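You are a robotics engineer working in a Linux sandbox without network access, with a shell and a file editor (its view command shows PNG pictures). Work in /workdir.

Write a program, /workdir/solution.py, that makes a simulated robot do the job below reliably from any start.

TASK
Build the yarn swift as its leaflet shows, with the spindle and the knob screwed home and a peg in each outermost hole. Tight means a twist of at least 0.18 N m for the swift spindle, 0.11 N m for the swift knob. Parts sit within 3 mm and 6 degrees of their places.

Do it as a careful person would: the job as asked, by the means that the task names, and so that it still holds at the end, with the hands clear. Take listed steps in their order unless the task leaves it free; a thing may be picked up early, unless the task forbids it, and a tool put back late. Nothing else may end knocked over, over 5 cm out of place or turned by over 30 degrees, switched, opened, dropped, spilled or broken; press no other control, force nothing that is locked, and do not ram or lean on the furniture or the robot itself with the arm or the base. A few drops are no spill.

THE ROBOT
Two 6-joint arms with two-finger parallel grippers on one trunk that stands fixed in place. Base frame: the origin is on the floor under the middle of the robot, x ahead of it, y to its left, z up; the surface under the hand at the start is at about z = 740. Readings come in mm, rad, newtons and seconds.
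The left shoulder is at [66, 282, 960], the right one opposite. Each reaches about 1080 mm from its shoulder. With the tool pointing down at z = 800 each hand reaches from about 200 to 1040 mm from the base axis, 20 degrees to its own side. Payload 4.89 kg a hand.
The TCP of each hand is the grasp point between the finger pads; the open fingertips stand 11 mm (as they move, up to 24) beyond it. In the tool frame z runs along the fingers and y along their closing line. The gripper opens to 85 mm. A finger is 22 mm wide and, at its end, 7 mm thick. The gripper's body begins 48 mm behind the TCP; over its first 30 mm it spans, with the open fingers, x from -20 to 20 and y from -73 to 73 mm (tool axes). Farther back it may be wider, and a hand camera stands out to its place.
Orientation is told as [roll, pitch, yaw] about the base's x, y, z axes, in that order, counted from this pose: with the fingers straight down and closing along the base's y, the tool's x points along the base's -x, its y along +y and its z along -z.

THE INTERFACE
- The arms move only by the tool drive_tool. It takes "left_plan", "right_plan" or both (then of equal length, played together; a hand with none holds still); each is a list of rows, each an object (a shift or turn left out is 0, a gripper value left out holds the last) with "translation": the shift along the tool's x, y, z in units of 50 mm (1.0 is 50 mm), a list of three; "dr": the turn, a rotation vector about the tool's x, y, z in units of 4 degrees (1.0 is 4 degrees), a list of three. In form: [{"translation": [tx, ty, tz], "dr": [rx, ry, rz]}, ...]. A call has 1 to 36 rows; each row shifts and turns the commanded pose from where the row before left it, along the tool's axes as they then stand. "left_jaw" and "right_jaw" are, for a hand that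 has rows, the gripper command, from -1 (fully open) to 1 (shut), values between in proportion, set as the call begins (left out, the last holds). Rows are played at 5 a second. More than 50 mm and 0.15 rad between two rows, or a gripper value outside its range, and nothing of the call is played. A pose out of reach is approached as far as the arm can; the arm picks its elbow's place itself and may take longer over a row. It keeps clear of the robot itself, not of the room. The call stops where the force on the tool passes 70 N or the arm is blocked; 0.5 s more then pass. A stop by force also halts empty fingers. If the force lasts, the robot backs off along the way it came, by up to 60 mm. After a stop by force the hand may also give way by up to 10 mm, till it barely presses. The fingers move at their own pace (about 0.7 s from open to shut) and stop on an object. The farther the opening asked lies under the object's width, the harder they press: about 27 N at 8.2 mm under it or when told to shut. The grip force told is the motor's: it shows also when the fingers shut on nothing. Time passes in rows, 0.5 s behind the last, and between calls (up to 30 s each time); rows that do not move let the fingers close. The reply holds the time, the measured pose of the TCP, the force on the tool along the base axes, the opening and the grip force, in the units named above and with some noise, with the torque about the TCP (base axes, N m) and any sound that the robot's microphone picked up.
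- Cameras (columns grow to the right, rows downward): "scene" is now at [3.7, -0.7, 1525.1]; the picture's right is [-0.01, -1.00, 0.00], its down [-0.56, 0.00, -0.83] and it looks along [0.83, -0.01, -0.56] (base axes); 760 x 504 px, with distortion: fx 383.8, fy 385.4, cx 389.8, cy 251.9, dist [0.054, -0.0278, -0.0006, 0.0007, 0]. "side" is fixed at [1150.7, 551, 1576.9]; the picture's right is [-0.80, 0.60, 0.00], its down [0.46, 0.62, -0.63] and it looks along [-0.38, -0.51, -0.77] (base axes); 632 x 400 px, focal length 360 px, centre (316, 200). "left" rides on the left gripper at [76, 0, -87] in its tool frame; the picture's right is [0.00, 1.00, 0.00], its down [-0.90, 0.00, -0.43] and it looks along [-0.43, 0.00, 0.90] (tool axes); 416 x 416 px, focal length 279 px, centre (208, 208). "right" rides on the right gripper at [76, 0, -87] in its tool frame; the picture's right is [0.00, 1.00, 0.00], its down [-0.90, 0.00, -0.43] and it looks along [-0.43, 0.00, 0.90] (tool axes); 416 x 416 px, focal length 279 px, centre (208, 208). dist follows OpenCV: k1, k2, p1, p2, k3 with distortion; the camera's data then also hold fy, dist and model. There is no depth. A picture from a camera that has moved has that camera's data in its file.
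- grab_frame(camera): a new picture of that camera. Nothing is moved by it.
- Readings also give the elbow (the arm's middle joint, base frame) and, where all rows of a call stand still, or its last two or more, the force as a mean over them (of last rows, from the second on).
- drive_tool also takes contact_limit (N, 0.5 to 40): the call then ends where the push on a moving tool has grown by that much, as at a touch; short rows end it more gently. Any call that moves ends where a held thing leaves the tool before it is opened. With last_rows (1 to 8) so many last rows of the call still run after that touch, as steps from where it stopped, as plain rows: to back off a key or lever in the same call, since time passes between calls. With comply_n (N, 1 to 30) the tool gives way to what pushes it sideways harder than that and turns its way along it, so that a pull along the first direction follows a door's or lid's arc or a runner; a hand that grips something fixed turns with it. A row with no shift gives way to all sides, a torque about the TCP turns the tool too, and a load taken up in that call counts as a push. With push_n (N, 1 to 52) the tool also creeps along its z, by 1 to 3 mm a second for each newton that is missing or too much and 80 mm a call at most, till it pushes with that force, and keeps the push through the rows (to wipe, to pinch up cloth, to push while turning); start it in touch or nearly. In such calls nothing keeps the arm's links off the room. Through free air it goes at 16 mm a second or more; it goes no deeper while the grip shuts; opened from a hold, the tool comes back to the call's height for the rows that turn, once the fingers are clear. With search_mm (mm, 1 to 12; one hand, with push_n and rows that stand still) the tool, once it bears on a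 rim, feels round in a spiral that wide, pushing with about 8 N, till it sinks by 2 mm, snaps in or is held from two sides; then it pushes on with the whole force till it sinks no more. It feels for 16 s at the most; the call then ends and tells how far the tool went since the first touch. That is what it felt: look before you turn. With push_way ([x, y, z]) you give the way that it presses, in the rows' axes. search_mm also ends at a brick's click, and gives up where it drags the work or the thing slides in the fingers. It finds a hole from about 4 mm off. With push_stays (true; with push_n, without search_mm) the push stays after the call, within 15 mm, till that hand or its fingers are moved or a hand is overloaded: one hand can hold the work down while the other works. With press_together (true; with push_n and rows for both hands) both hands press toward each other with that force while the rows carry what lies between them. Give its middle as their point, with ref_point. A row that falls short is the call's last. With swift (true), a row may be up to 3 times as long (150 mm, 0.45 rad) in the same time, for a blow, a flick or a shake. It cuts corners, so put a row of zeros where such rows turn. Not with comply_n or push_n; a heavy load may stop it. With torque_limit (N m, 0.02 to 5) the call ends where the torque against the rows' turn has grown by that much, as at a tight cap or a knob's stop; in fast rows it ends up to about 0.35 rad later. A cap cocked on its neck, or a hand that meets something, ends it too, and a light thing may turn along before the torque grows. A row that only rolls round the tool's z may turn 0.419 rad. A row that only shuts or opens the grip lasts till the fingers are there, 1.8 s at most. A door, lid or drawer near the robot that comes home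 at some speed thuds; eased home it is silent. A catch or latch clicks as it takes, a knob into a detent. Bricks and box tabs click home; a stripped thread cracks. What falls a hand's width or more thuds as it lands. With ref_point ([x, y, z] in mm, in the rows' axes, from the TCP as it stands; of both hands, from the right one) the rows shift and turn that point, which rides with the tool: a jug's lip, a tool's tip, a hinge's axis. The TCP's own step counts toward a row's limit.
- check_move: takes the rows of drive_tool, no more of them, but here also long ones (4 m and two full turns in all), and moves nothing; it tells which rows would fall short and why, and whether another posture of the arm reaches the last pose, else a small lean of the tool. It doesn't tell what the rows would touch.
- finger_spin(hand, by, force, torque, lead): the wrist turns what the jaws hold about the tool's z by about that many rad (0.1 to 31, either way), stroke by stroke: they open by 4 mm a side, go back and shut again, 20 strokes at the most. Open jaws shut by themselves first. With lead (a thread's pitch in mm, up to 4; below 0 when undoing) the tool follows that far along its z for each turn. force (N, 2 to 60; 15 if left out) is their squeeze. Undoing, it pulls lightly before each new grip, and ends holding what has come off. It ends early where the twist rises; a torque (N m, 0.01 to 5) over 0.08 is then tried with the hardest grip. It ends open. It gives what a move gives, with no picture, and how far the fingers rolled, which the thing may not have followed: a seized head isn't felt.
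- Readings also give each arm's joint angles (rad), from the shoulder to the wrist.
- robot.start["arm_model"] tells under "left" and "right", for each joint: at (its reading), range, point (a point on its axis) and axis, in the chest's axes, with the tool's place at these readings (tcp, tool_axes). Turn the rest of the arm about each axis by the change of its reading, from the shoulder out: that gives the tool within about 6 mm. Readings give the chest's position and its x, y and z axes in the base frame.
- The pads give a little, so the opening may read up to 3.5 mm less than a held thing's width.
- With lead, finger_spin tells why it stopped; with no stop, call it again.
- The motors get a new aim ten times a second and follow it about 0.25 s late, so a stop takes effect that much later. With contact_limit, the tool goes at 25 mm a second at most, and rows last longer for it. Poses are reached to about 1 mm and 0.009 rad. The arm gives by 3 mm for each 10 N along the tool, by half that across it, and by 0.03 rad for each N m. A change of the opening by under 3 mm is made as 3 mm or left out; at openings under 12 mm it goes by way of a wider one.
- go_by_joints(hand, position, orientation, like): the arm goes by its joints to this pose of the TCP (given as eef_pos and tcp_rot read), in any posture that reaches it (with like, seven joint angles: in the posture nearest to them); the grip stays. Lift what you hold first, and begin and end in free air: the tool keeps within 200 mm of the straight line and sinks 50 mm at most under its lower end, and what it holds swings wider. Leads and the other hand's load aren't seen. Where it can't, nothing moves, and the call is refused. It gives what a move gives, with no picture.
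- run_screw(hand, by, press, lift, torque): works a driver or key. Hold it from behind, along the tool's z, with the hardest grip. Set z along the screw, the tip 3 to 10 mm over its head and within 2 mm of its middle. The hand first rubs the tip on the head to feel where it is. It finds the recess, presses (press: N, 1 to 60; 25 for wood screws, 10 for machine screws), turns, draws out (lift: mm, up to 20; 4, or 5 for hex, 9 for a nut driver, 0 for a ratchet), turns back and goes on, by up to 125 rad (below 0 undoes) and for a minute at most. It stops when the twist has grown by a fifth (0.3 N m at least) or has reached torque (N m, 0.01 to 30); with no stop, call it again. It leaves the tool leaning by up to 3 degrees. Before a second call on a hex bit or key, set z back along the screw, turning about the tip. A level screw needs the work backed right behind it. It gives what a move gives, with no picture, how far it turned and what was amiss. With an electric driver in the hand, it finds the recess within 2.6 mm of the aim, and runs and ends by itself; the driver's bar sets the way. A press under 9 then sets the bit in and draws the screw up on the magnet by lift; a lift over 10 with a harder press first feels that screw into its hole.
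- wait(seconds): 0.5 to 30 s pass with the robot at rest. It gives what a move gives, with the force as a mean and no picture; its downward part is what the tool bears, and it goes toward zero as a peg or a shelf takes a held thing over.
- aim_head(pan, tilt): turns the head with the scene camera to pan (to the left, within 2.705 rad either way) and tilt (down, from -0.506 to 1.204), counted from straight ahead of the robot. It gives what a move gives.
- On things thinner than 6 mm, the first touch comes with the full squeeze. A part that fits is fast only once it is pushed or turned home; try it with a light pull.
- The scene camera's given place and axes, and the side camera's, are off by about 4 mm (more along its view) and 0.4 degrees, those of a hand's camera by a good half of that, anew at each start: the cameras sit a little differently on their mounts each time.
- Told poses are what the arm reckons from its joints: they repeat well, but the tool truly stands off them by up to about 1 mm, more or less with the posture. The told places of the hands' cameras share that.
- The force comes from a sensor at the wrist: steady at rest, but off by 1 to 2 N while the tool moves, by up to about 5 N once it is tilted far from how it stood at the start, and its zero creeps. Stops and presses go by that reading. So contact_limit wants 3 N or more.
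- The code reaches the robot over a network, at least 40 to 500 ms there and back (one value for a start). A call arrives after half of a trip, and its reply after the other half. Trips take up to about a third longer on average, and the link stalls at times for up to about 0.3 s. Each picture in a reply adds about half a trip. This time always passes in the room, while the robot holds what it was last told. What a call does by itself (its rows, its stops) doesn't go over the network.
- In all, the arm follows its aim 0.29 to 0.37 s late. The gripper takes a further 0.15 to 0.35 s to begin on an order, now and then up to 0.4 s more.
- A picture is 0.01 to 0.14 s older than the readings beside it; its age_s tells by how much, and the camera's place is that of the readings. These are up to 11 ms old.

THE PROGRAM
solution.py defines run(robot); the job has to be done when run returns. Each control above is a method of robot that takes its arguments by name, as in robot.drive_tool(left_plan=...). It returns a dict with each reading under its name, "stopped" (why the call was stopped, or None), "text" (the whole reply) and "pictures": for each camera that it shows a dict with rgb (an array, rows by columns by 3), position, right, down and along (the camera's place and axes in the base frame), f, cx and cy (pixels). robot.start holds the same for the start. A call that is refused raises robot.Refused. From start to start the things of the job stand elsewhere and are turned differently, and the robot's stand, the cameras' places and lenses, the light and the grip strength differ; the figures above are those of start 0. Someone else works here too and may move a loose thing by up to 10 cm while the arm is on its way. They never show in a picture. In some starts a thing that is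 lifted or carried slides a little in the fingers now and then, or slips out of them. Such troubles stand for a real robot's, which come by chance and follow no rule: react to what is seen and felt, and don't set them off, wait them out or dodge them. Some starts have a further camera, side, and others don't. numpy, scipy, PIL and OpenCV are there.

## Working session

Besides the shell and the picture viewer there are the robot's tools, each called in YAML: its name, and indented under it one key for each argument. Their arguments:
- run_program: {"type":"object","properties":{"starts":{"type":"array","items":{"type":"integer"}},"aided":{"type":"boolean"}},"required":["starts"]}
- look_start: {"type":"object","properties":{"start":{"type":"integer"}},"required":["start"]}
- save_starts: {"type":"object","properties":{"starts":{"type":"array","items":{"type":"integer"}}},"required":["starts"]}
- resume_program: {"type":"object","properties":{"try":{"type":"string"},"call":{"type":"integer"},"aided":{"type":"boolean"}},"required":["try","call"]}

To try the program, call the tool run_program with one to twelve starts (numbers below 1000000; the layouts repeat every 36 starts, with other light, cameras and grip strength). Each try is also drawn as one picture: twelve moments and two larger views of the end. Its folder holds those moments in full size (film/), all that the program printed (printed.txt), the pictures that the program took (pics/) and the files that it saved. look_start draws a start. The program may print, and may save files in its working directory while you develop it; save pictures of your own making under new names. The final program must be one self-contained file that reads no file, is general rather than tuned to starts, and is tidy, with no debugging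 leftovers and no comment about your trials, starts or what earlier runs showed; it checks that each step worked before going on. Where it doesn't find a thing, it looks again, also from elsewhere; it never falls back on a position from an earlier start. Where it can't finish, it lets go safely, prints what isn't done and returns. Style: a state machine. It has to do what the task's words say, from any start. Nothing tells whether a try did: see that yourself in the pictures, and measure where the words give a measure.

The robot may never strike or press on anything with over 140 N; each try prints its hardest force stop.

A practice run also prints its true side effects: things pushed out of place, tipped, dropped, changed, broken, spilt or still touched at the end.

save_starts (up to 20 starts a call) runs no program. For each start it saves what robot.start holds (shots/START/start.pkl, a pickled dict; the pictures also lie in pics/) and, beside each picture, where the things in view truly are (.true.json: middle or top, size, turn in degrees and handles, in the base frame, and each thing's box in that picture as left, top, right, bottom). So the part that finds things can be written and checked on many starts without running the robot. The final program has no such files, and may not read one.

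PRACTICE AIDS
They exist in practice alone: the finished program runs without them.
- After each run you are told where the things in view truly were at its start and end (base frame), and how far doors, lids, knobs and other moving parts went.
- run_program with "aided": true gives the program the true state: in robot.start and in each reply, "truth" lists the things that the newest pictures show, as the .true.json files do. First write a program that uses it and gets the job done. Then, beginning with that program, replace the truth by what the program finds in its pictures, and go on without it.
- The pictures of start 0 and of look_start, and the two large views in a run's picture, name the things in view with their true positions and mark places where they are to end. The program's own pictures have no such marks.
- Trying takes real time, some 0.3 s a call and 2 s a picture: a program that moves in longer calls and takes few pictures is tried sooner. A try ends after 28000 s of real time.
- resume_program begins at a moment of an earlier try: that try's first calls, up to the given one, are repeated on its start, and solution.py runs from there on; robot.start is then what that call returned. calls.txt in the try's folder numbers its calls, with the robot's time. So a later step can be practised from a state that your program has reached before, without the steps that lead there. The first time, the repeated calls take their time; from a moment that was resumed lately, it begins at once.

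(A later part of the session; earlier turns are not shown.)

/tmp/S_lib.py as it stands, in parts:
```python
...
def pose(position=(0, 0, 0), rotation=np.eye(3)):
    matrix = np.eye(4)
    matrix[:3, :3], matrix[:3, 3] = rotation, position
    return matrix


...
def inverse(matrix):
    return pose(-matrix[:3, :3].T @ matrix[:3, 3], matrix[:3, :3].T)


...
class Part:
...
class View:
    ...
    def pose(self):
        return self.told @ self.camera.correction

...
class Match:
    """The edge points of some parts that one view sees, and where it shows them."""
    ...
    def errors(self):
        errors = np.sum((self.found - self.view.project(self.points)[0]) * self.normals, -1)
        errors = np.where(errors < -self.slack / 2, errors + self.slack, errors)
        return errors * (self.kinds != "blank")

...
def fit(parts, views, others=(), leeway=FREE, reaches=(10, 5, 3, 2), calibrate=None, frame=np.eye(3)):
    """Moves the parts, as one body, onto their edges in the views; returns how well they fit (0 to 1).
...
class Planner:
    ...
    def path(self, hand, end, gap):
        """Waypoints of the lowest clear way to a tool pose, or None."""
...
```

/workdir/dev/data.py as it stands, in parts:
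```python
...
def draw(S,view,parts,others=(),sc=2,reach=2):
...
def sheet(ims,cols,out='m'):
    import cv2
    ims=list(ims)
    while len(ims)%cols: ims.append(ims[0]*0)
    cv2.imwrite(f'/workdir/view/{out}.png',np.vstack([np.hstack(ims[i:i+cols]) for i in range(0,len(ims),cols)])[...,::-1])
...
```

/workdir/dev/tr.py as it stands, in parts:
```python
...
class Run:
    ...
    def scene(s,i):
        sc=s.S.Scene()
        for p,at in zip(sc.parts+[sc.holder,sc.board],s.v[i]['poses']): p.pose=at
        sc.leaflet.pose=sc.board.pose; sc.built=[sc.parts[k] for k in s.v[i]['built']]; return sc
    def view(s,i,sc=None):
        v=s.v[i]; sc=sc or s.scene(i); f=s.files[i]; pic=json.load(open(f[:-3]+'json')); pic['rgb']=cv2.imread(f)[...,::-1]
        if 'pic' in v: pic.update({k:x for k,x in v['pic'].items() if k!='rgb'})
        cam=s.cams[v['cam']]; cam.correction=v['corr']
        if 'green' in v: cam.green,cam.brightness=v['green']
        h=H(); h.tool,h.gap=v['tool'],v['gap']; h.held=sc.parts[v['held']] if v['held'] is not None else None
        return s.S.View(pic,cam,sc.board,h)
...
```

View /workdir/view/m.png

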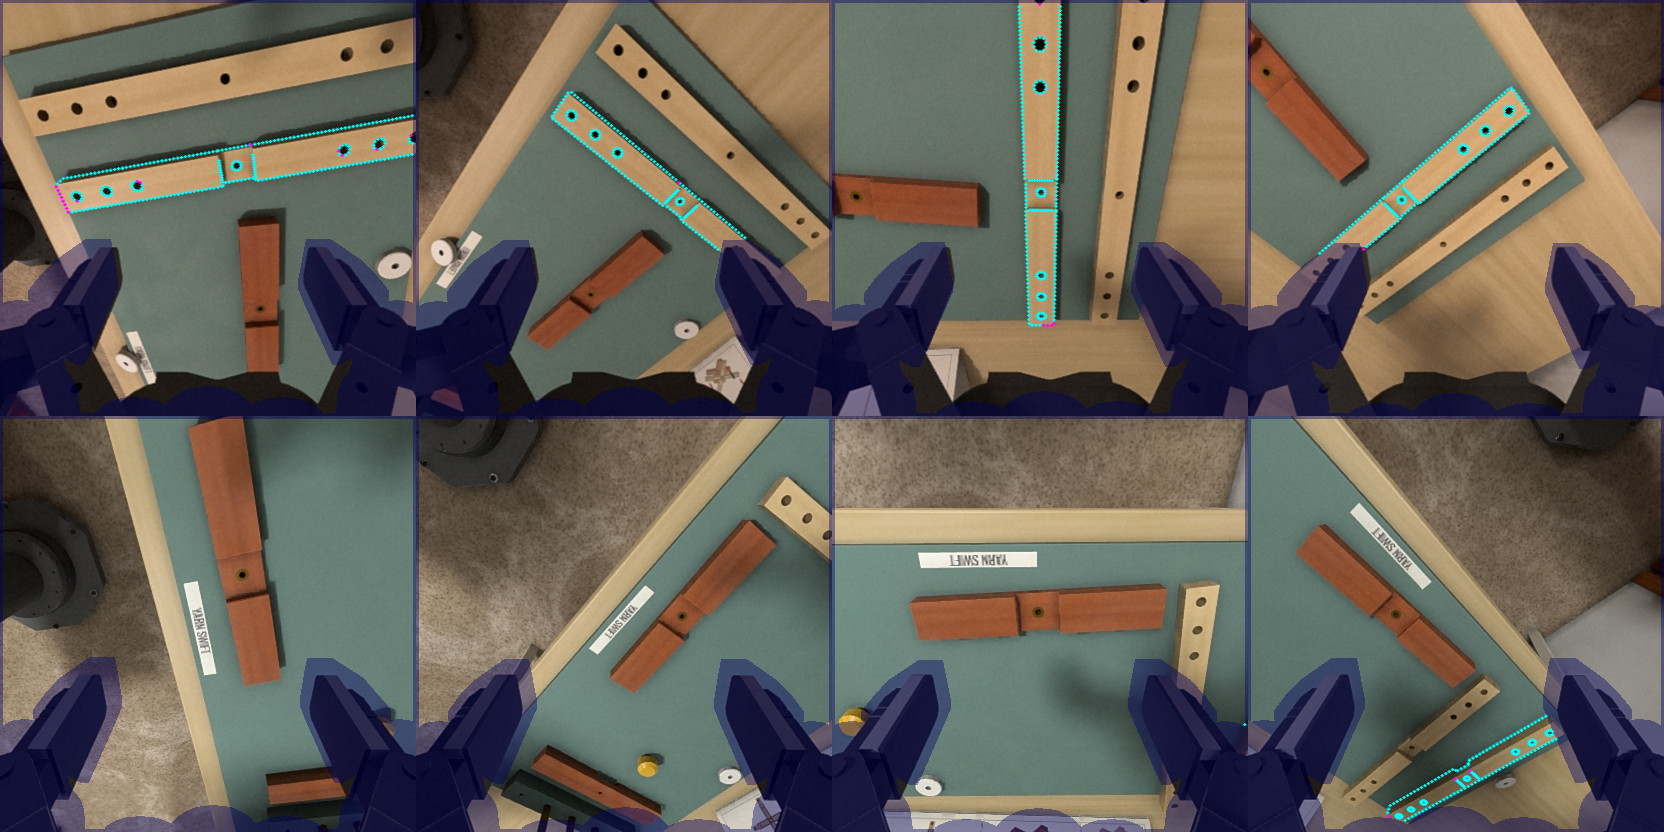

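```bash
cd /workdir && cat > dev/s.sh <<'E'
#!/bin/bash
# s.sh RUN FROM TO : trace between call numbers, compact
awk -v a=$2 -v b=$3 '{c=substr($1,3)+0; if(c>=a&&c<=b) print}' /workdir/runs/$1/trace.txt | grep -v "aimed\|lower to" | sed 's/ cpu[0-9]*//; s/  */ /g; s/\[ /[/g; s/truth-est/T/' | cut -c1-${4:-150}
E
chmod +x dev/s.sh; echo 0; dev/s.sh 020_start0 60 400 | head -50; grep "lower to" runs/020_start0/trace.txt | head -18 | awk '{printf "%s/%s ", $7,$NF}'
```

```text
0
[c63 v24 t116] located swift foot [724.9 81.7 757.9] tilt0.1 yaw136.7 | T [0.1 0.3 0.1] tilt0 yaw-43.0
[c63 v24 t116] == CROSS_FOOT
[c67 v26 t126] located cross foot [802.8 -183.6 758. ] tilt180.0 yaw1.6 | T [-6.8 1.6 0. ] tilt180 yaw2.0
[c67 v26 t126] pick cross foot right lean0 cost2.7 open56 grip [-35. 0. 18.5] goal [724.9 81.7 763.4] tilt179.9 yaw46.7
[c75 v27 t148] picked gap 40.1
[c79 v29 t153] grip change [4.6 -0.3 0.1] [-0. -0. 0.2] score 0.96 | T [-0.3 -0.2 -0.4] tilt180 yaw47.0
[c79 v29 t153] swift 0.83 [725.1 83. 758.1] tilt0.1 yaw136.9 | T [-0.1 -1. -0.1] tilt0 yaw-43.0
[c88 v31 t164] grip change [-0. -0.1 -0.2] [-0. -0.1 0. ] score 0.96 | T [-0.6 -0.4 0.4] tilt180 yaw47.0
[c88 v31 t164] swift 0.82 [725.3 83.3 758. ] tilt0.0 yaw136.9 | T [-0.3 -1.3 0. ] tilt0 yaw-43.0
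[c110 v33 t192] grip change [0.2 0.2 0.3] [-0. 2.1 -0.1] score 0.85 | T [-0.8 -0.6 -1.6] tilt177 yaw47.0
[c110 v33 t192] swift 0.84 [723.2 84.4 757.9] tilt0.1 yaw137.0 | T [-0.2 -1.4 0.1] tilt0 yaw-43.0
[c145 v33 t236] SETBACK the cross foot does not go into its place
[c147 v33 t239] STOP stopped in row 4 (right hand): the held thing left the tool; the commanded pose is now the measured one
[c167 v41 t264] swift 0.64 [724.7 83.8 758.5] tilt0.1 yaw137.0 | T [1.3 -0.8 -0.5] tilt0 yaw-43.0
[c167 v41 t264] survey cross foot [730. 63. 776.] t153; arm [779. 401. 756.] t180; arm [781. 326. 757.] t0; peg [800. -262. 806.] t0; peg [900. -258. 
[c167 v41 t264] == CROSS_FOOT
[c171 v43 t273] located cross foot [731. 63.2 774.2] tilt150.2 yaw47.4 | T [-0. -1.2 -0.2] tilt151 yaw47.0
[c171 v43 t273] pick cross foot right lean0 cost3.1 open56 grip [-35. 0. 18.5] goal [724.7 83.8 764. ] tilt179.9 yaw47.0
[c177 v44 t287] picked gap 40.1
[c181 v46 t291] grip change [0.1 -0.3 0.1] [-0. -0. 0.1] score 0.94 | T [-1. -0.8 0.1] tilt180 yaw47.0
[c181 v46 t291] swift 0.83 [725.9 84.3 758.1] tilt0.1 yaw136.9 | T [0.1 -1.3 -0.1] tilt0 yaw-43.0
[c188 v48 t301] grip change [-0.1 0.4 -0.2] [0. 0. -0.] score 0.96 | T [-0.7 -0.7 0.6] tilt179 yaw47.0
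[c188 v48 t301] swift 0.83 [725.8 84.4 758.1] tilt0.1 yaw136.9 | T [0.2 -1.4 -0.1] tilt0 yaw-43.0
[c207 v50 t329] grip change [0.2 -0.3 0.1] [0. -0.1 0.1] score 0.95 | T [-1. -1.2 0.3] tilt180 yaw47.0
[c207 v50 t329] swift 0.82 [725.7 84.1 757.9] tilt0.1 yaw135.9 | T [0.3 -1.1 0.1] tilt0 yaw-44.0
[c229 v52 t364] swift 0.91 [722.9 84.7 758.7] tilt0.0 yaw135.8 | T [0.1 -0.7 -0.7] tilt0 yaw-44.0
[c229 v52 t364] height_in_seat cross foot -0.2 | T [-2.7 -0.1 0.1] tilt0 yaw-44.0
[c229 v52 t364] == SPINDLE
[c235 v55 t376] located spindle [658.4 -246.1 764.6] tilt90.6 yaw0.1 | T [-0.4 -0.9 -0.6] tilt90 yaw-3.0
[c235 v55 t376] put aside spindle
[c235 v55 t376] pick spindle right lean91 cost2.7 open46 grip [19.5 0. 18.5] goal [675. -172.6 763.8] tilt90.0 yaw-30.0
[c241 v56 t393] picked gap 29.6
[c243 v57 t395] grip change [0.6 -0.3 0.7] [-0. -1.1 0.2] score 0.63 | T [-0.4 -0.2 0.1] tilt90 yaw53.0
[c254 v60 t415] located spindle [675.3 -172.4 764.5] tilt89.9 yaw151.3 | T [-0.3 -0.6 -0.5] tilt90 yaw-30.0
[c254 v60 t415] pick spindle right lean45 cost2.7 open46 grip [10.3 0. 8. ] goal [722.9 84.7 803.2] tilt0.0 yaw-44.2
[c260 v61 t433] picked gap 30.0
[c264 v63 t440] grip change [0.7 -0.5 -0.5] [-0. -0. -0.] score 0.60 | T [-0.7 0. -2. ] tilt3 yaw142.0
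[c264 v63 t440] swift 0.94 [723.1 84.9 758.3] tilt0.1 yaw135.8 | T [-0.1 -0.9 -0.3] tilt0 yaw-44.0
[c271 v65 t449] grip change [1.9 -0.2 0.4] [0. 2.7 0. ] score 0.66 | T [-2.8 0.3 -4.1] tilt4 yaw142.0
[c271 v65 t449] swift 0.93 [723.5 85. 758.1] tilt0.1 yaw135.8 | T [-0.5 -1. -0.1] tilt0 yaw-44.0
[c293 v67 t476] grip change [0.1 -0. -0.3] [0. 0.3 0. ] score 0.65 | T [-2.4 1.3 -3.3] tilt6 yaw142.0
[c293 v67 t476] swift 0.90 [723.2 84.9 758. ] tilt0.1 yaw135.8 | T [-0.2 -0.9 0. ] tilt0 yaw-44.0
[c321 v67 t512] SETBACK the spindle does not go into its place
[c324 v68 t520] grip change [0. 0. 0.] [-0. -0. -0.] score 0.06 | T [3.2 1.1 1.9] tilt96 yaw135.0
[c347 v76 t551] swift 0.90 [722.5 84.3 758.7] tilt0.1 yaw135.7 | T [0.5 -0.3 -0.7] tilt0 yaw-44.0
[c347 v76 t551] survey arm [779. 402. 756.] t180; arm [781. 326. 756.] t0; peg [800. -262. 805.] t0; peg [900. -258. 806.] t0; peg [750. -263. 805.] t
[c347 v76 t551] == SPINDLE
[c353 v79 t568] located spindle [719.4 -165.3 764.4] tilt91.8 yaw-80.6 | T [-0.4 -0.7 -0.4] tilt90 yaw93.0
[c353 v79 t568] pick spindle left lean45 cost3.1 open46 grip [7.1 0. 11.1] goal [722.6 84.3 803.2] tilt0.1 yaw-104.3
[c360 v80 t588] picked gap 29.6
751.9:/755.6 762.6:/770.9 762.5:/770.9 762.5:/771.0 762.5:/771.1 762.5:/771.1 762.5:/771.3 762.4:/771.6 762.4:/771.5 762.4:/771.4 762.4:/771.8 762.4:/771.6 762.4:/769.1 762.4:/769.2 762.4:/771.3 762.6:/765.6 762.6:/766.5 762.6:/766.9 
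```

```bash
cd /workdir && for r in runs/020_*; do echo $r; grep -A3 "pick spindle" $r/trace.txt | grep -B2 -A1 "grip change" | grep -A1 "grip change" | grep -B1 "swift" | sed 's/.*grip change/g/; s/.*swift \(0...\).*truth-est/ sw \1/; s/  */ /g; s/tilt.*//' | tr '\n' ' '; echo; awk '/== SPINDLE/{f=1} /== TIGHTEN_SP/{f=0} f&&/aimed/{a=$0} f&&/lower to 80[3-6].*False/{print "   ok at", a}' $r/trace.txt | sed 's/  */ /g'; awk '/== SPINDLE/{f=1} /== TIGHTEN_SP/{f=0} f&&/aimed/{n++} END{print "   tries",n}' $r/trace.txt; done
```

```text
runs/020_start0
g [ 0.7 -0.5 -0.5] [-0. -0. -0.] score 0.60 | truth-est [-0.7 0. -2. ]   sw 0.94 [-0.1 -0.9 -0.3]  -- g [ 1.1 -0.1 1.9] [-0. -6.5 0.1] score 0.69 | truth-est [1.2 2.3 2. ]   sw 0.80 [ 0.3 2.2 -0.5]  
 ok at [c366 v82 t598 cpu39] aimed err [-0.3 -0.1 -0.6] at [722.7 81.8 816. ]
   tries 17
runs/020_start1
g [ 0.1 -1.6 0.1] [ 0.1 -0.1 -0.1] score 0.81 | truth-est [ 1.7 0.2 -0.6]   sw 0.83 [ 1.5 -0.2 0.1]  -- g [-0.5 -0.2 -0.5] [-0.2 -0.1 0.2] score 0.77 | truth-est [-0.3 -1.3 1.4]   sw 0.90 [0.5 0.1 0.5]  
 ok at [c208 v56 t407 cpu28] aimed err [-0.3 0.2 0.6] at [740.5 58.9 815. ]
   tries 16
runs/020_start10

   tries 
runs/020_start12

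   tries 
runs/020_start13
g [-1.4 -0.8 -1.4] [-0. -0.3 0. ] score 0.79 | truth-est [-0.7 0.2 0.2]   sw 0.88 [-0.8 0.7 0.3]  
 ok at [c146 v41 t262 cpu24] aimed err [-0. 0.2 0.1] at [740.8 208.5 815.4]
   tries 11
runs/020_start19
g [ 0.2 -1. 0.1] [-0. 0.7 -0. ] score 0.44 | truth-est [-1.7 0.5 3.8]   sw 0.85 [-0.4 0.9 0.1]  
 ok at [c120 v39 t239 cpu31] aimed err [-0.3 -0.3 0.4] at [739.8 94.6 815.4]
   tries 3
runs/020_start2
g [-0.4 0.2 -0.3] [-0.2 0.1 0.2] score 0.86 | truth-est [-0.5 -0.7 0.4]   sw 0.89 [ 0.4 -0.1 0.2]  
 ok at [c125 v42 t256 cpu28] aimed err [-0.4 -0.5 -0.4] at [836.6 164.1 815.3]
   tries 2
runs/020_start27
g [ 1.2 -0.4 -0.9] [-0. -2.5 -0. ] score 0.55 | truth-est [ 0.5 -0.2 -0.6]   sw 0.89 [ 1. -1.2 0.9]  
 ok at [c141 v51 t272 cpu26] aimed err [-0.3 -0.2 -0.3] at [786.1 141.2 814.6]
   tries 1
runs/020_start3

   tries 27
runs/020_start5

   tries 
```

```bash
cd /workdir && cat > dev/stat.py <<'E'
import sys,glob,re
# tries per pick, per state
for f in sorted(glob.glob('/workdir/runs/%s*/trace.txt'%sys.argv[1]),key=lambda f:int(f.split('start')[1].split('/')[0])):
    out=[];cur=None;t=0
    for l in open(f):
        m=re.match(r'\[c(\d+) v(\d+) t(\d+)',l)
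        if not m: continue
        t=m[3]
        if '== ' in l:
            s=l.split('== ')[1].strip()
            if s!=cur: out.append(' '+''.join(w[:2] for w in s.split('_'))+':'); cur=s
        elif 'put aside' in l: out.append('a')
        elif ' pick ' in l: out.append('lr'['right' in l].upper())
        elif 'aimed' in l:
            if out[-1].isdigit(): out[-1]=str(int(out[-1])+1)
            else: out.append('1')
        elif 'SETBACK' in l: out.append('!')
        elif 'align by' in l: out.append('~')
    print(f.split('/')[-2][9:],'t'+t,''.join(out))
E
python dev/stat.py 020; grep -A14 -m1 "pick cross" runs/020_start0/trace.txt | sed 's/  */ /g' | cut -c1-120 | tail -11;  python - <<'E'
import re
for l in open('/workdir/runs/020_start0/trace.txt'):
    c=int(l[2:].split()[0])
    if 88<c<222 and ('aimed' in l or 'lower' in l): print(re.sub(r'\s+',' ',l.split('] ',1)[1]).replace('aimed err','').replace('lower to','').replace('touched',''),end='\n' if 'lower' in l else '')
E
```

```text
0 t1651  SU: CLSI: FO:L1 CRFO:R14!R11 SP:aR1R14!1L1 TISP: LOWA:L1 LOAR:L4 UPAR:L1 UPWA:L1 KN:R1 TIKN:!!!!! PE:R1L1R
1 t1178  SU: CLSI: FO:L1 CRFO:R1 SP:L14!1R1 TISP: LOWA:L2 LOAR:L5 UPAR:L1 UPWA:L1 KN:aL1!3aL1!1aL1aL1!2
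2 t1215  SU: CLSI: FO:L1 CRFO:R1 SP:aR1R1 TISP:! LOWA:L1 LOAR:L!L!L!L!L!L!L!L!
3 t1651  SU: CLSI: FO:R1 CRFO:R1 SP:aR1aR1aR1aR1aR1!aR1aR1aR1aR1aR1!aR1aR1aR1aR1aR1!aR1aR1aR1aR1aR1!aR1aR1aR1aR1aR1!aR1aR1aR
5 t423  SU: CLSI: FO:L!L!L!L!L!L!L!L!
10 t410  SU: CLSI: FO:L!L!L!L!L!L!L!L!
12 t751  SU: CLSI:aL1 FO:L1 CRFO:aaR1R5 SP:L!L!L!L!L!L!L!L!
13 t1122  SU: CLSI: FO:L1 CRFO:L1 SP:L11 TISP: LOWA:L4 LOAR:L1 UPAR:L1 UPWA:L1 KN:L1 TIKN:!!!!!!!!
19 t1652  SU: CLSI: FO:L1 CRFO:R1 SP:L3 TISP: LOWA:L1 LOAR:L1 UPAR:L1 UPWA:L1 KN:L1 TIKN: PE:~L1R!R1R1aR1aR1aR1aR1aR1!aR!aR!1aR1aR1aR1aR1
27 t1652  SU: CLSI: FO:L1 CRFO:R!L1 SP:L1 TISP: LOWA:L1 LOAR:L11 UPAR:L1 UPWA:a!a!a!a!L5 KN:L1!L4 TIKN:!!!!! PE:~R!
[c82 v29 t158 cpu19] aimed err [-0.2 0.3 0.8] at [725.1 83. 771.1]
[c83 v29 t159 cpu19] lower to 762.6: touched True z 770.9
[c88 v31 t164 cpu19] grip change [-0. -0.1 -0.2] [-0. -0.1 0. ] score 0.96 | truth-est [-0.6 -0.4 0.4] tilt180 yaw47.0
[c88 v31 t164 cpu19] swift 0.82 [725.3 83.3 758. ] tilt0.0 yaw136.9 | truth-est [-0.3 -1.3 0. ] tilt0 yaw-43.0
[c89 v31 t166 cpu19] aimed err [-0.2 0.1 -0.1] at [726.5 83.3 771. ]
[c90 v31 t168 cpu19] lower to 762.5: touched True z 770.9
[c92 v31 t170 cpu19] aimed err [ 0.1 -0.3 0.1] at [725.7 84.4 771. ]
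[c93 v31 t172 cpu19] lower to 762.5: touched True z 771.0
[c97 v31 t176 cpu19] aimed err [0.1 0.5 0.1] at [724.3 84. 771. ]
[c98 v31 t178 cpu19] lower to 762.5: touched True z 771.1
[c100 v31 t180 cpu19] aimed err [-0.2 -0.1 0.1] at [724.3 82.6 771. ]
  [-0.2 0.1 -0.1] at [726.5 83.3 771. ]   762.5:  True z 770.9 
  [ 0.1 -0.3 0.1] at [725.7 84.4 771. ]   762.5:  True z 771.0 
  [0.1 0.5 0.1] at [724.3 84. 771. ]   762.5:  True z 771.1 
  [-0.2 -0.1 0.1] at [724.3 82.6 771. ]   762.5:  True z 771.1 
  [-0.1 0.1 0.4] at [725.7 82.2 771. ]   762.5:  True z 771.3 
  [0.1 0.3 0.7] at [725.4 84.4 770.9]   762.4:  True z 771.6 
  [-0.4 0.7 0.7] at [724.8 86. 770.9]   762.4:  True z 771.5 
  [0.1 0.1 0.6] at [723.2 86.6 770.9]   762.4:  True z 771.4 
  [ 0.1 -0.3 0.6] at [721.6 86. 770.9]   762.4:  True z 771.8 
  [0.3 0.3 0.7] at [721. 84.4 770.9]   762.4:  True z 771.6 
  [ 0. -0. -0.5] at [721.6 82.8 770.9]   762.4:  True z 769.1 
  [ 0. -1. 0.] at [723.2 82.2 770.9]   762.4:  True z 769.2 
  [0.3 0.6 0.5] at [724.8 82.8 770.9]   762.4:  True z 771.3 
  [-0.2 0.4 -0.4] at [725.9 84.3 771.1]   762.6:  True z 765.6 
  [-0.3 0.5 0.7] at [727. 84.4 771.1]   762.6:  True z 766.5 
  [ 0.1 -0. -0.1] at [726.2 85.5 771.1]   762.6:  True z 766.9 
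  [0.3 0.2 0.4] at [724.8 85.1 771.1]   762.6:  True z 765.6 
  [ 0.1 -0.2 0.9] at [724.8 83.7 771.1]   762.6:  True z 766.1 
  [-0.6 0. -0.2] at [726.2 83.3 771.1]   762.6:  True z 766.7 
  [-0.5 -0. 3.3] at [727.9 84.1 770.9]   762.4:  True z 766.8 
  [-0.1 -0.2 0.8] at [727.3 85.7 770.9]   762.4:  True z 766.9 
  [-0.1 0.2 0.3] at [725.7 86.3 770.9]   762.4:  True z 766.7 
  [ 0.2 -0.2 -0.2] at [724.2 85.7 770.9]   762.4:  True z 765.7 
  [-0.1 0.1 0.4] at [723.5 84.1 770.9] Traceback (most recent call last):
  File "<stdin>", line 3, in <module>
ValueError: invalid literal for int() with base 10: 'File'
```

```bash
cd /workdir && cat > /tmp/a.py <<'E'
import sys; sys.path.insert(0,'/workdir/dev')
from tr import *
np.set_printoptions(precision=2,suppress=True,linewidth=150)
S=data.lib(); ims=[]
R=Run(S,'020_start0'); s2=R.scene(29)
for i in (27,28):
    sc=R.scene(i); v=R.view(i); h=S.Part('h',S.CROSS_FOOT,R.v[i]['tool']@S.inverse(R.v[29]['tool'])@s2.cross_foot.pose); v.held=h
    a=data.draw(S,v,[s2.foot],[],sc=2.2); ims.append(a)
    m=S.Match(v,[s2.foot],[],2)
    for k in('outer','inner'): print(i,k,(m.kinds==k).sum(),m.errors()[m.kinds==k][m.plain[m.kinds==k]>.3])
    for lee in (S.RESTING,(15,15,2,.002,.002,.4)):
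        t=S.Part('',S.SWIFT_FOOT,s2.foot.pose); print(S.fit([t],[v],[],lee),(t.position-s2.foot.position)@s2.foot.pose[:3,:3])
data.sheet(ims,2)
E
python /tmp/a.py | cut -c1-200
```

```text
27 outer 135 [-0.43 -0.47 -0.42 -0.45 -0.46 -0.45 -0.46 -0.49 -0.45 -0.31 -0.27 -0.4  -0.51 -0.55 -0.51 -0.53 -0.54 -0.53 -0.48 -0.44 -0.43 -0.43 -0.32 -1.39
 -0.53 -0.22 -0.24 -0.29 -0.35 -0.27 -0.31 -0.42 -0.36 -0.37 -0.34 -0.29 -0.28 -0.29 -0.26 -0.28 -0.28 -0.21 -0.21 -0.28 -0.21 -0.15 -0.24 -0.15
 -0.08 -0.11 -0.25 -0.3  -0.26 -0.14 -0.22 -0.24 -0.23 -0.18 -0.22 -0.28 -0.23 -0.26 -0.21 -0.25 -0.26 -0.21 -0.13 -0.16 -0.13 -0.14 -0.12 -0.05
 -0.13 -0.23 -0.47 -0.47 -0.34 -0.31 -0.22 -0.17 -0.15 -0.22 -0.24 -0.22 -0.2  -0.23 -0.24 -0.13 -0.19 -0.15 -0.28 -0.28 -0.61 -0.49 -0.45 -0.39
 -0.35 -0.12 -0.13 -0.12 -0.14 -0.2  -0.25 -0.25 -0.25 -0.29 -0.32 -0.31 -0.34 -0.31 -0.32 -0.29 -0.3   0.09  0.09  0.07  0.09  0.09  0.07  0.07
  0.07  0.06  0.07  0.06  0.05  0.02  0.02  0.    0.08  0.14  0.02 -0.22 -0.38 -0.53 -0.4 ]
27 inner 20 [-0.61 -0.58 -0.58 -0.59 -0.61 -0.42 -0.32 -0.17 -0.27  0.11]
0.8250104344101299 [ 0.05  0.03 -0.08]
0.824897510223983 [ 0.08 -0.03 -0.25]
28 outer 100 [-0.3  -0.23 -0.47 -0.13 -0.11 -0.1  -0.33 -0.22 -0.33 -0.13 -0.25 -0.09 -0.11 -0.1  -0.15 -0.13 -0.82 -0.94 -0.74 -0.79 -0.94 -0.82 -0.33 -0.08
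 -0.09 -0.13 -0.22 -0.2  -0.23 -0.25 -0.33 -0.38 -0.38 -0.24 -0.23 -0.28 -0.32 -0.34 -0.37 -0.4  -0.49 -0.49 -0.57 -0.52 -0.64 -0.69 -0.61 -0.47
 -0.39 -0.44 -0.56 -0.15 -0.31 -0.16 -0.34 -0.23 -0.36 -0.18 -0.21 -0.18 -0.28 -0.24 -0.26 -0.25 -0.22 -0.08 -0.28 -0.37 -0.41 -0.41 -0.49 -0.51
 -0.57 -0.6  -0.58 -0.64 -0.67 -0.68 -0.6  -0.5  -0.48 -0.46 -0.5  -0.48 -0.54 -0.55 -0.5  -0.62 -0.55 -0.65 -0.7  -0.71 -0.45 -0.42 -0.98 -0.63
 -0.72 -0.76 -0.78 -0.81]
28 inner 0 []
0.9682589190603601 [ 0.01 -0.21 -0.06]
0.9695782543051622 [ 0.02 -0.28 -0.12]
```

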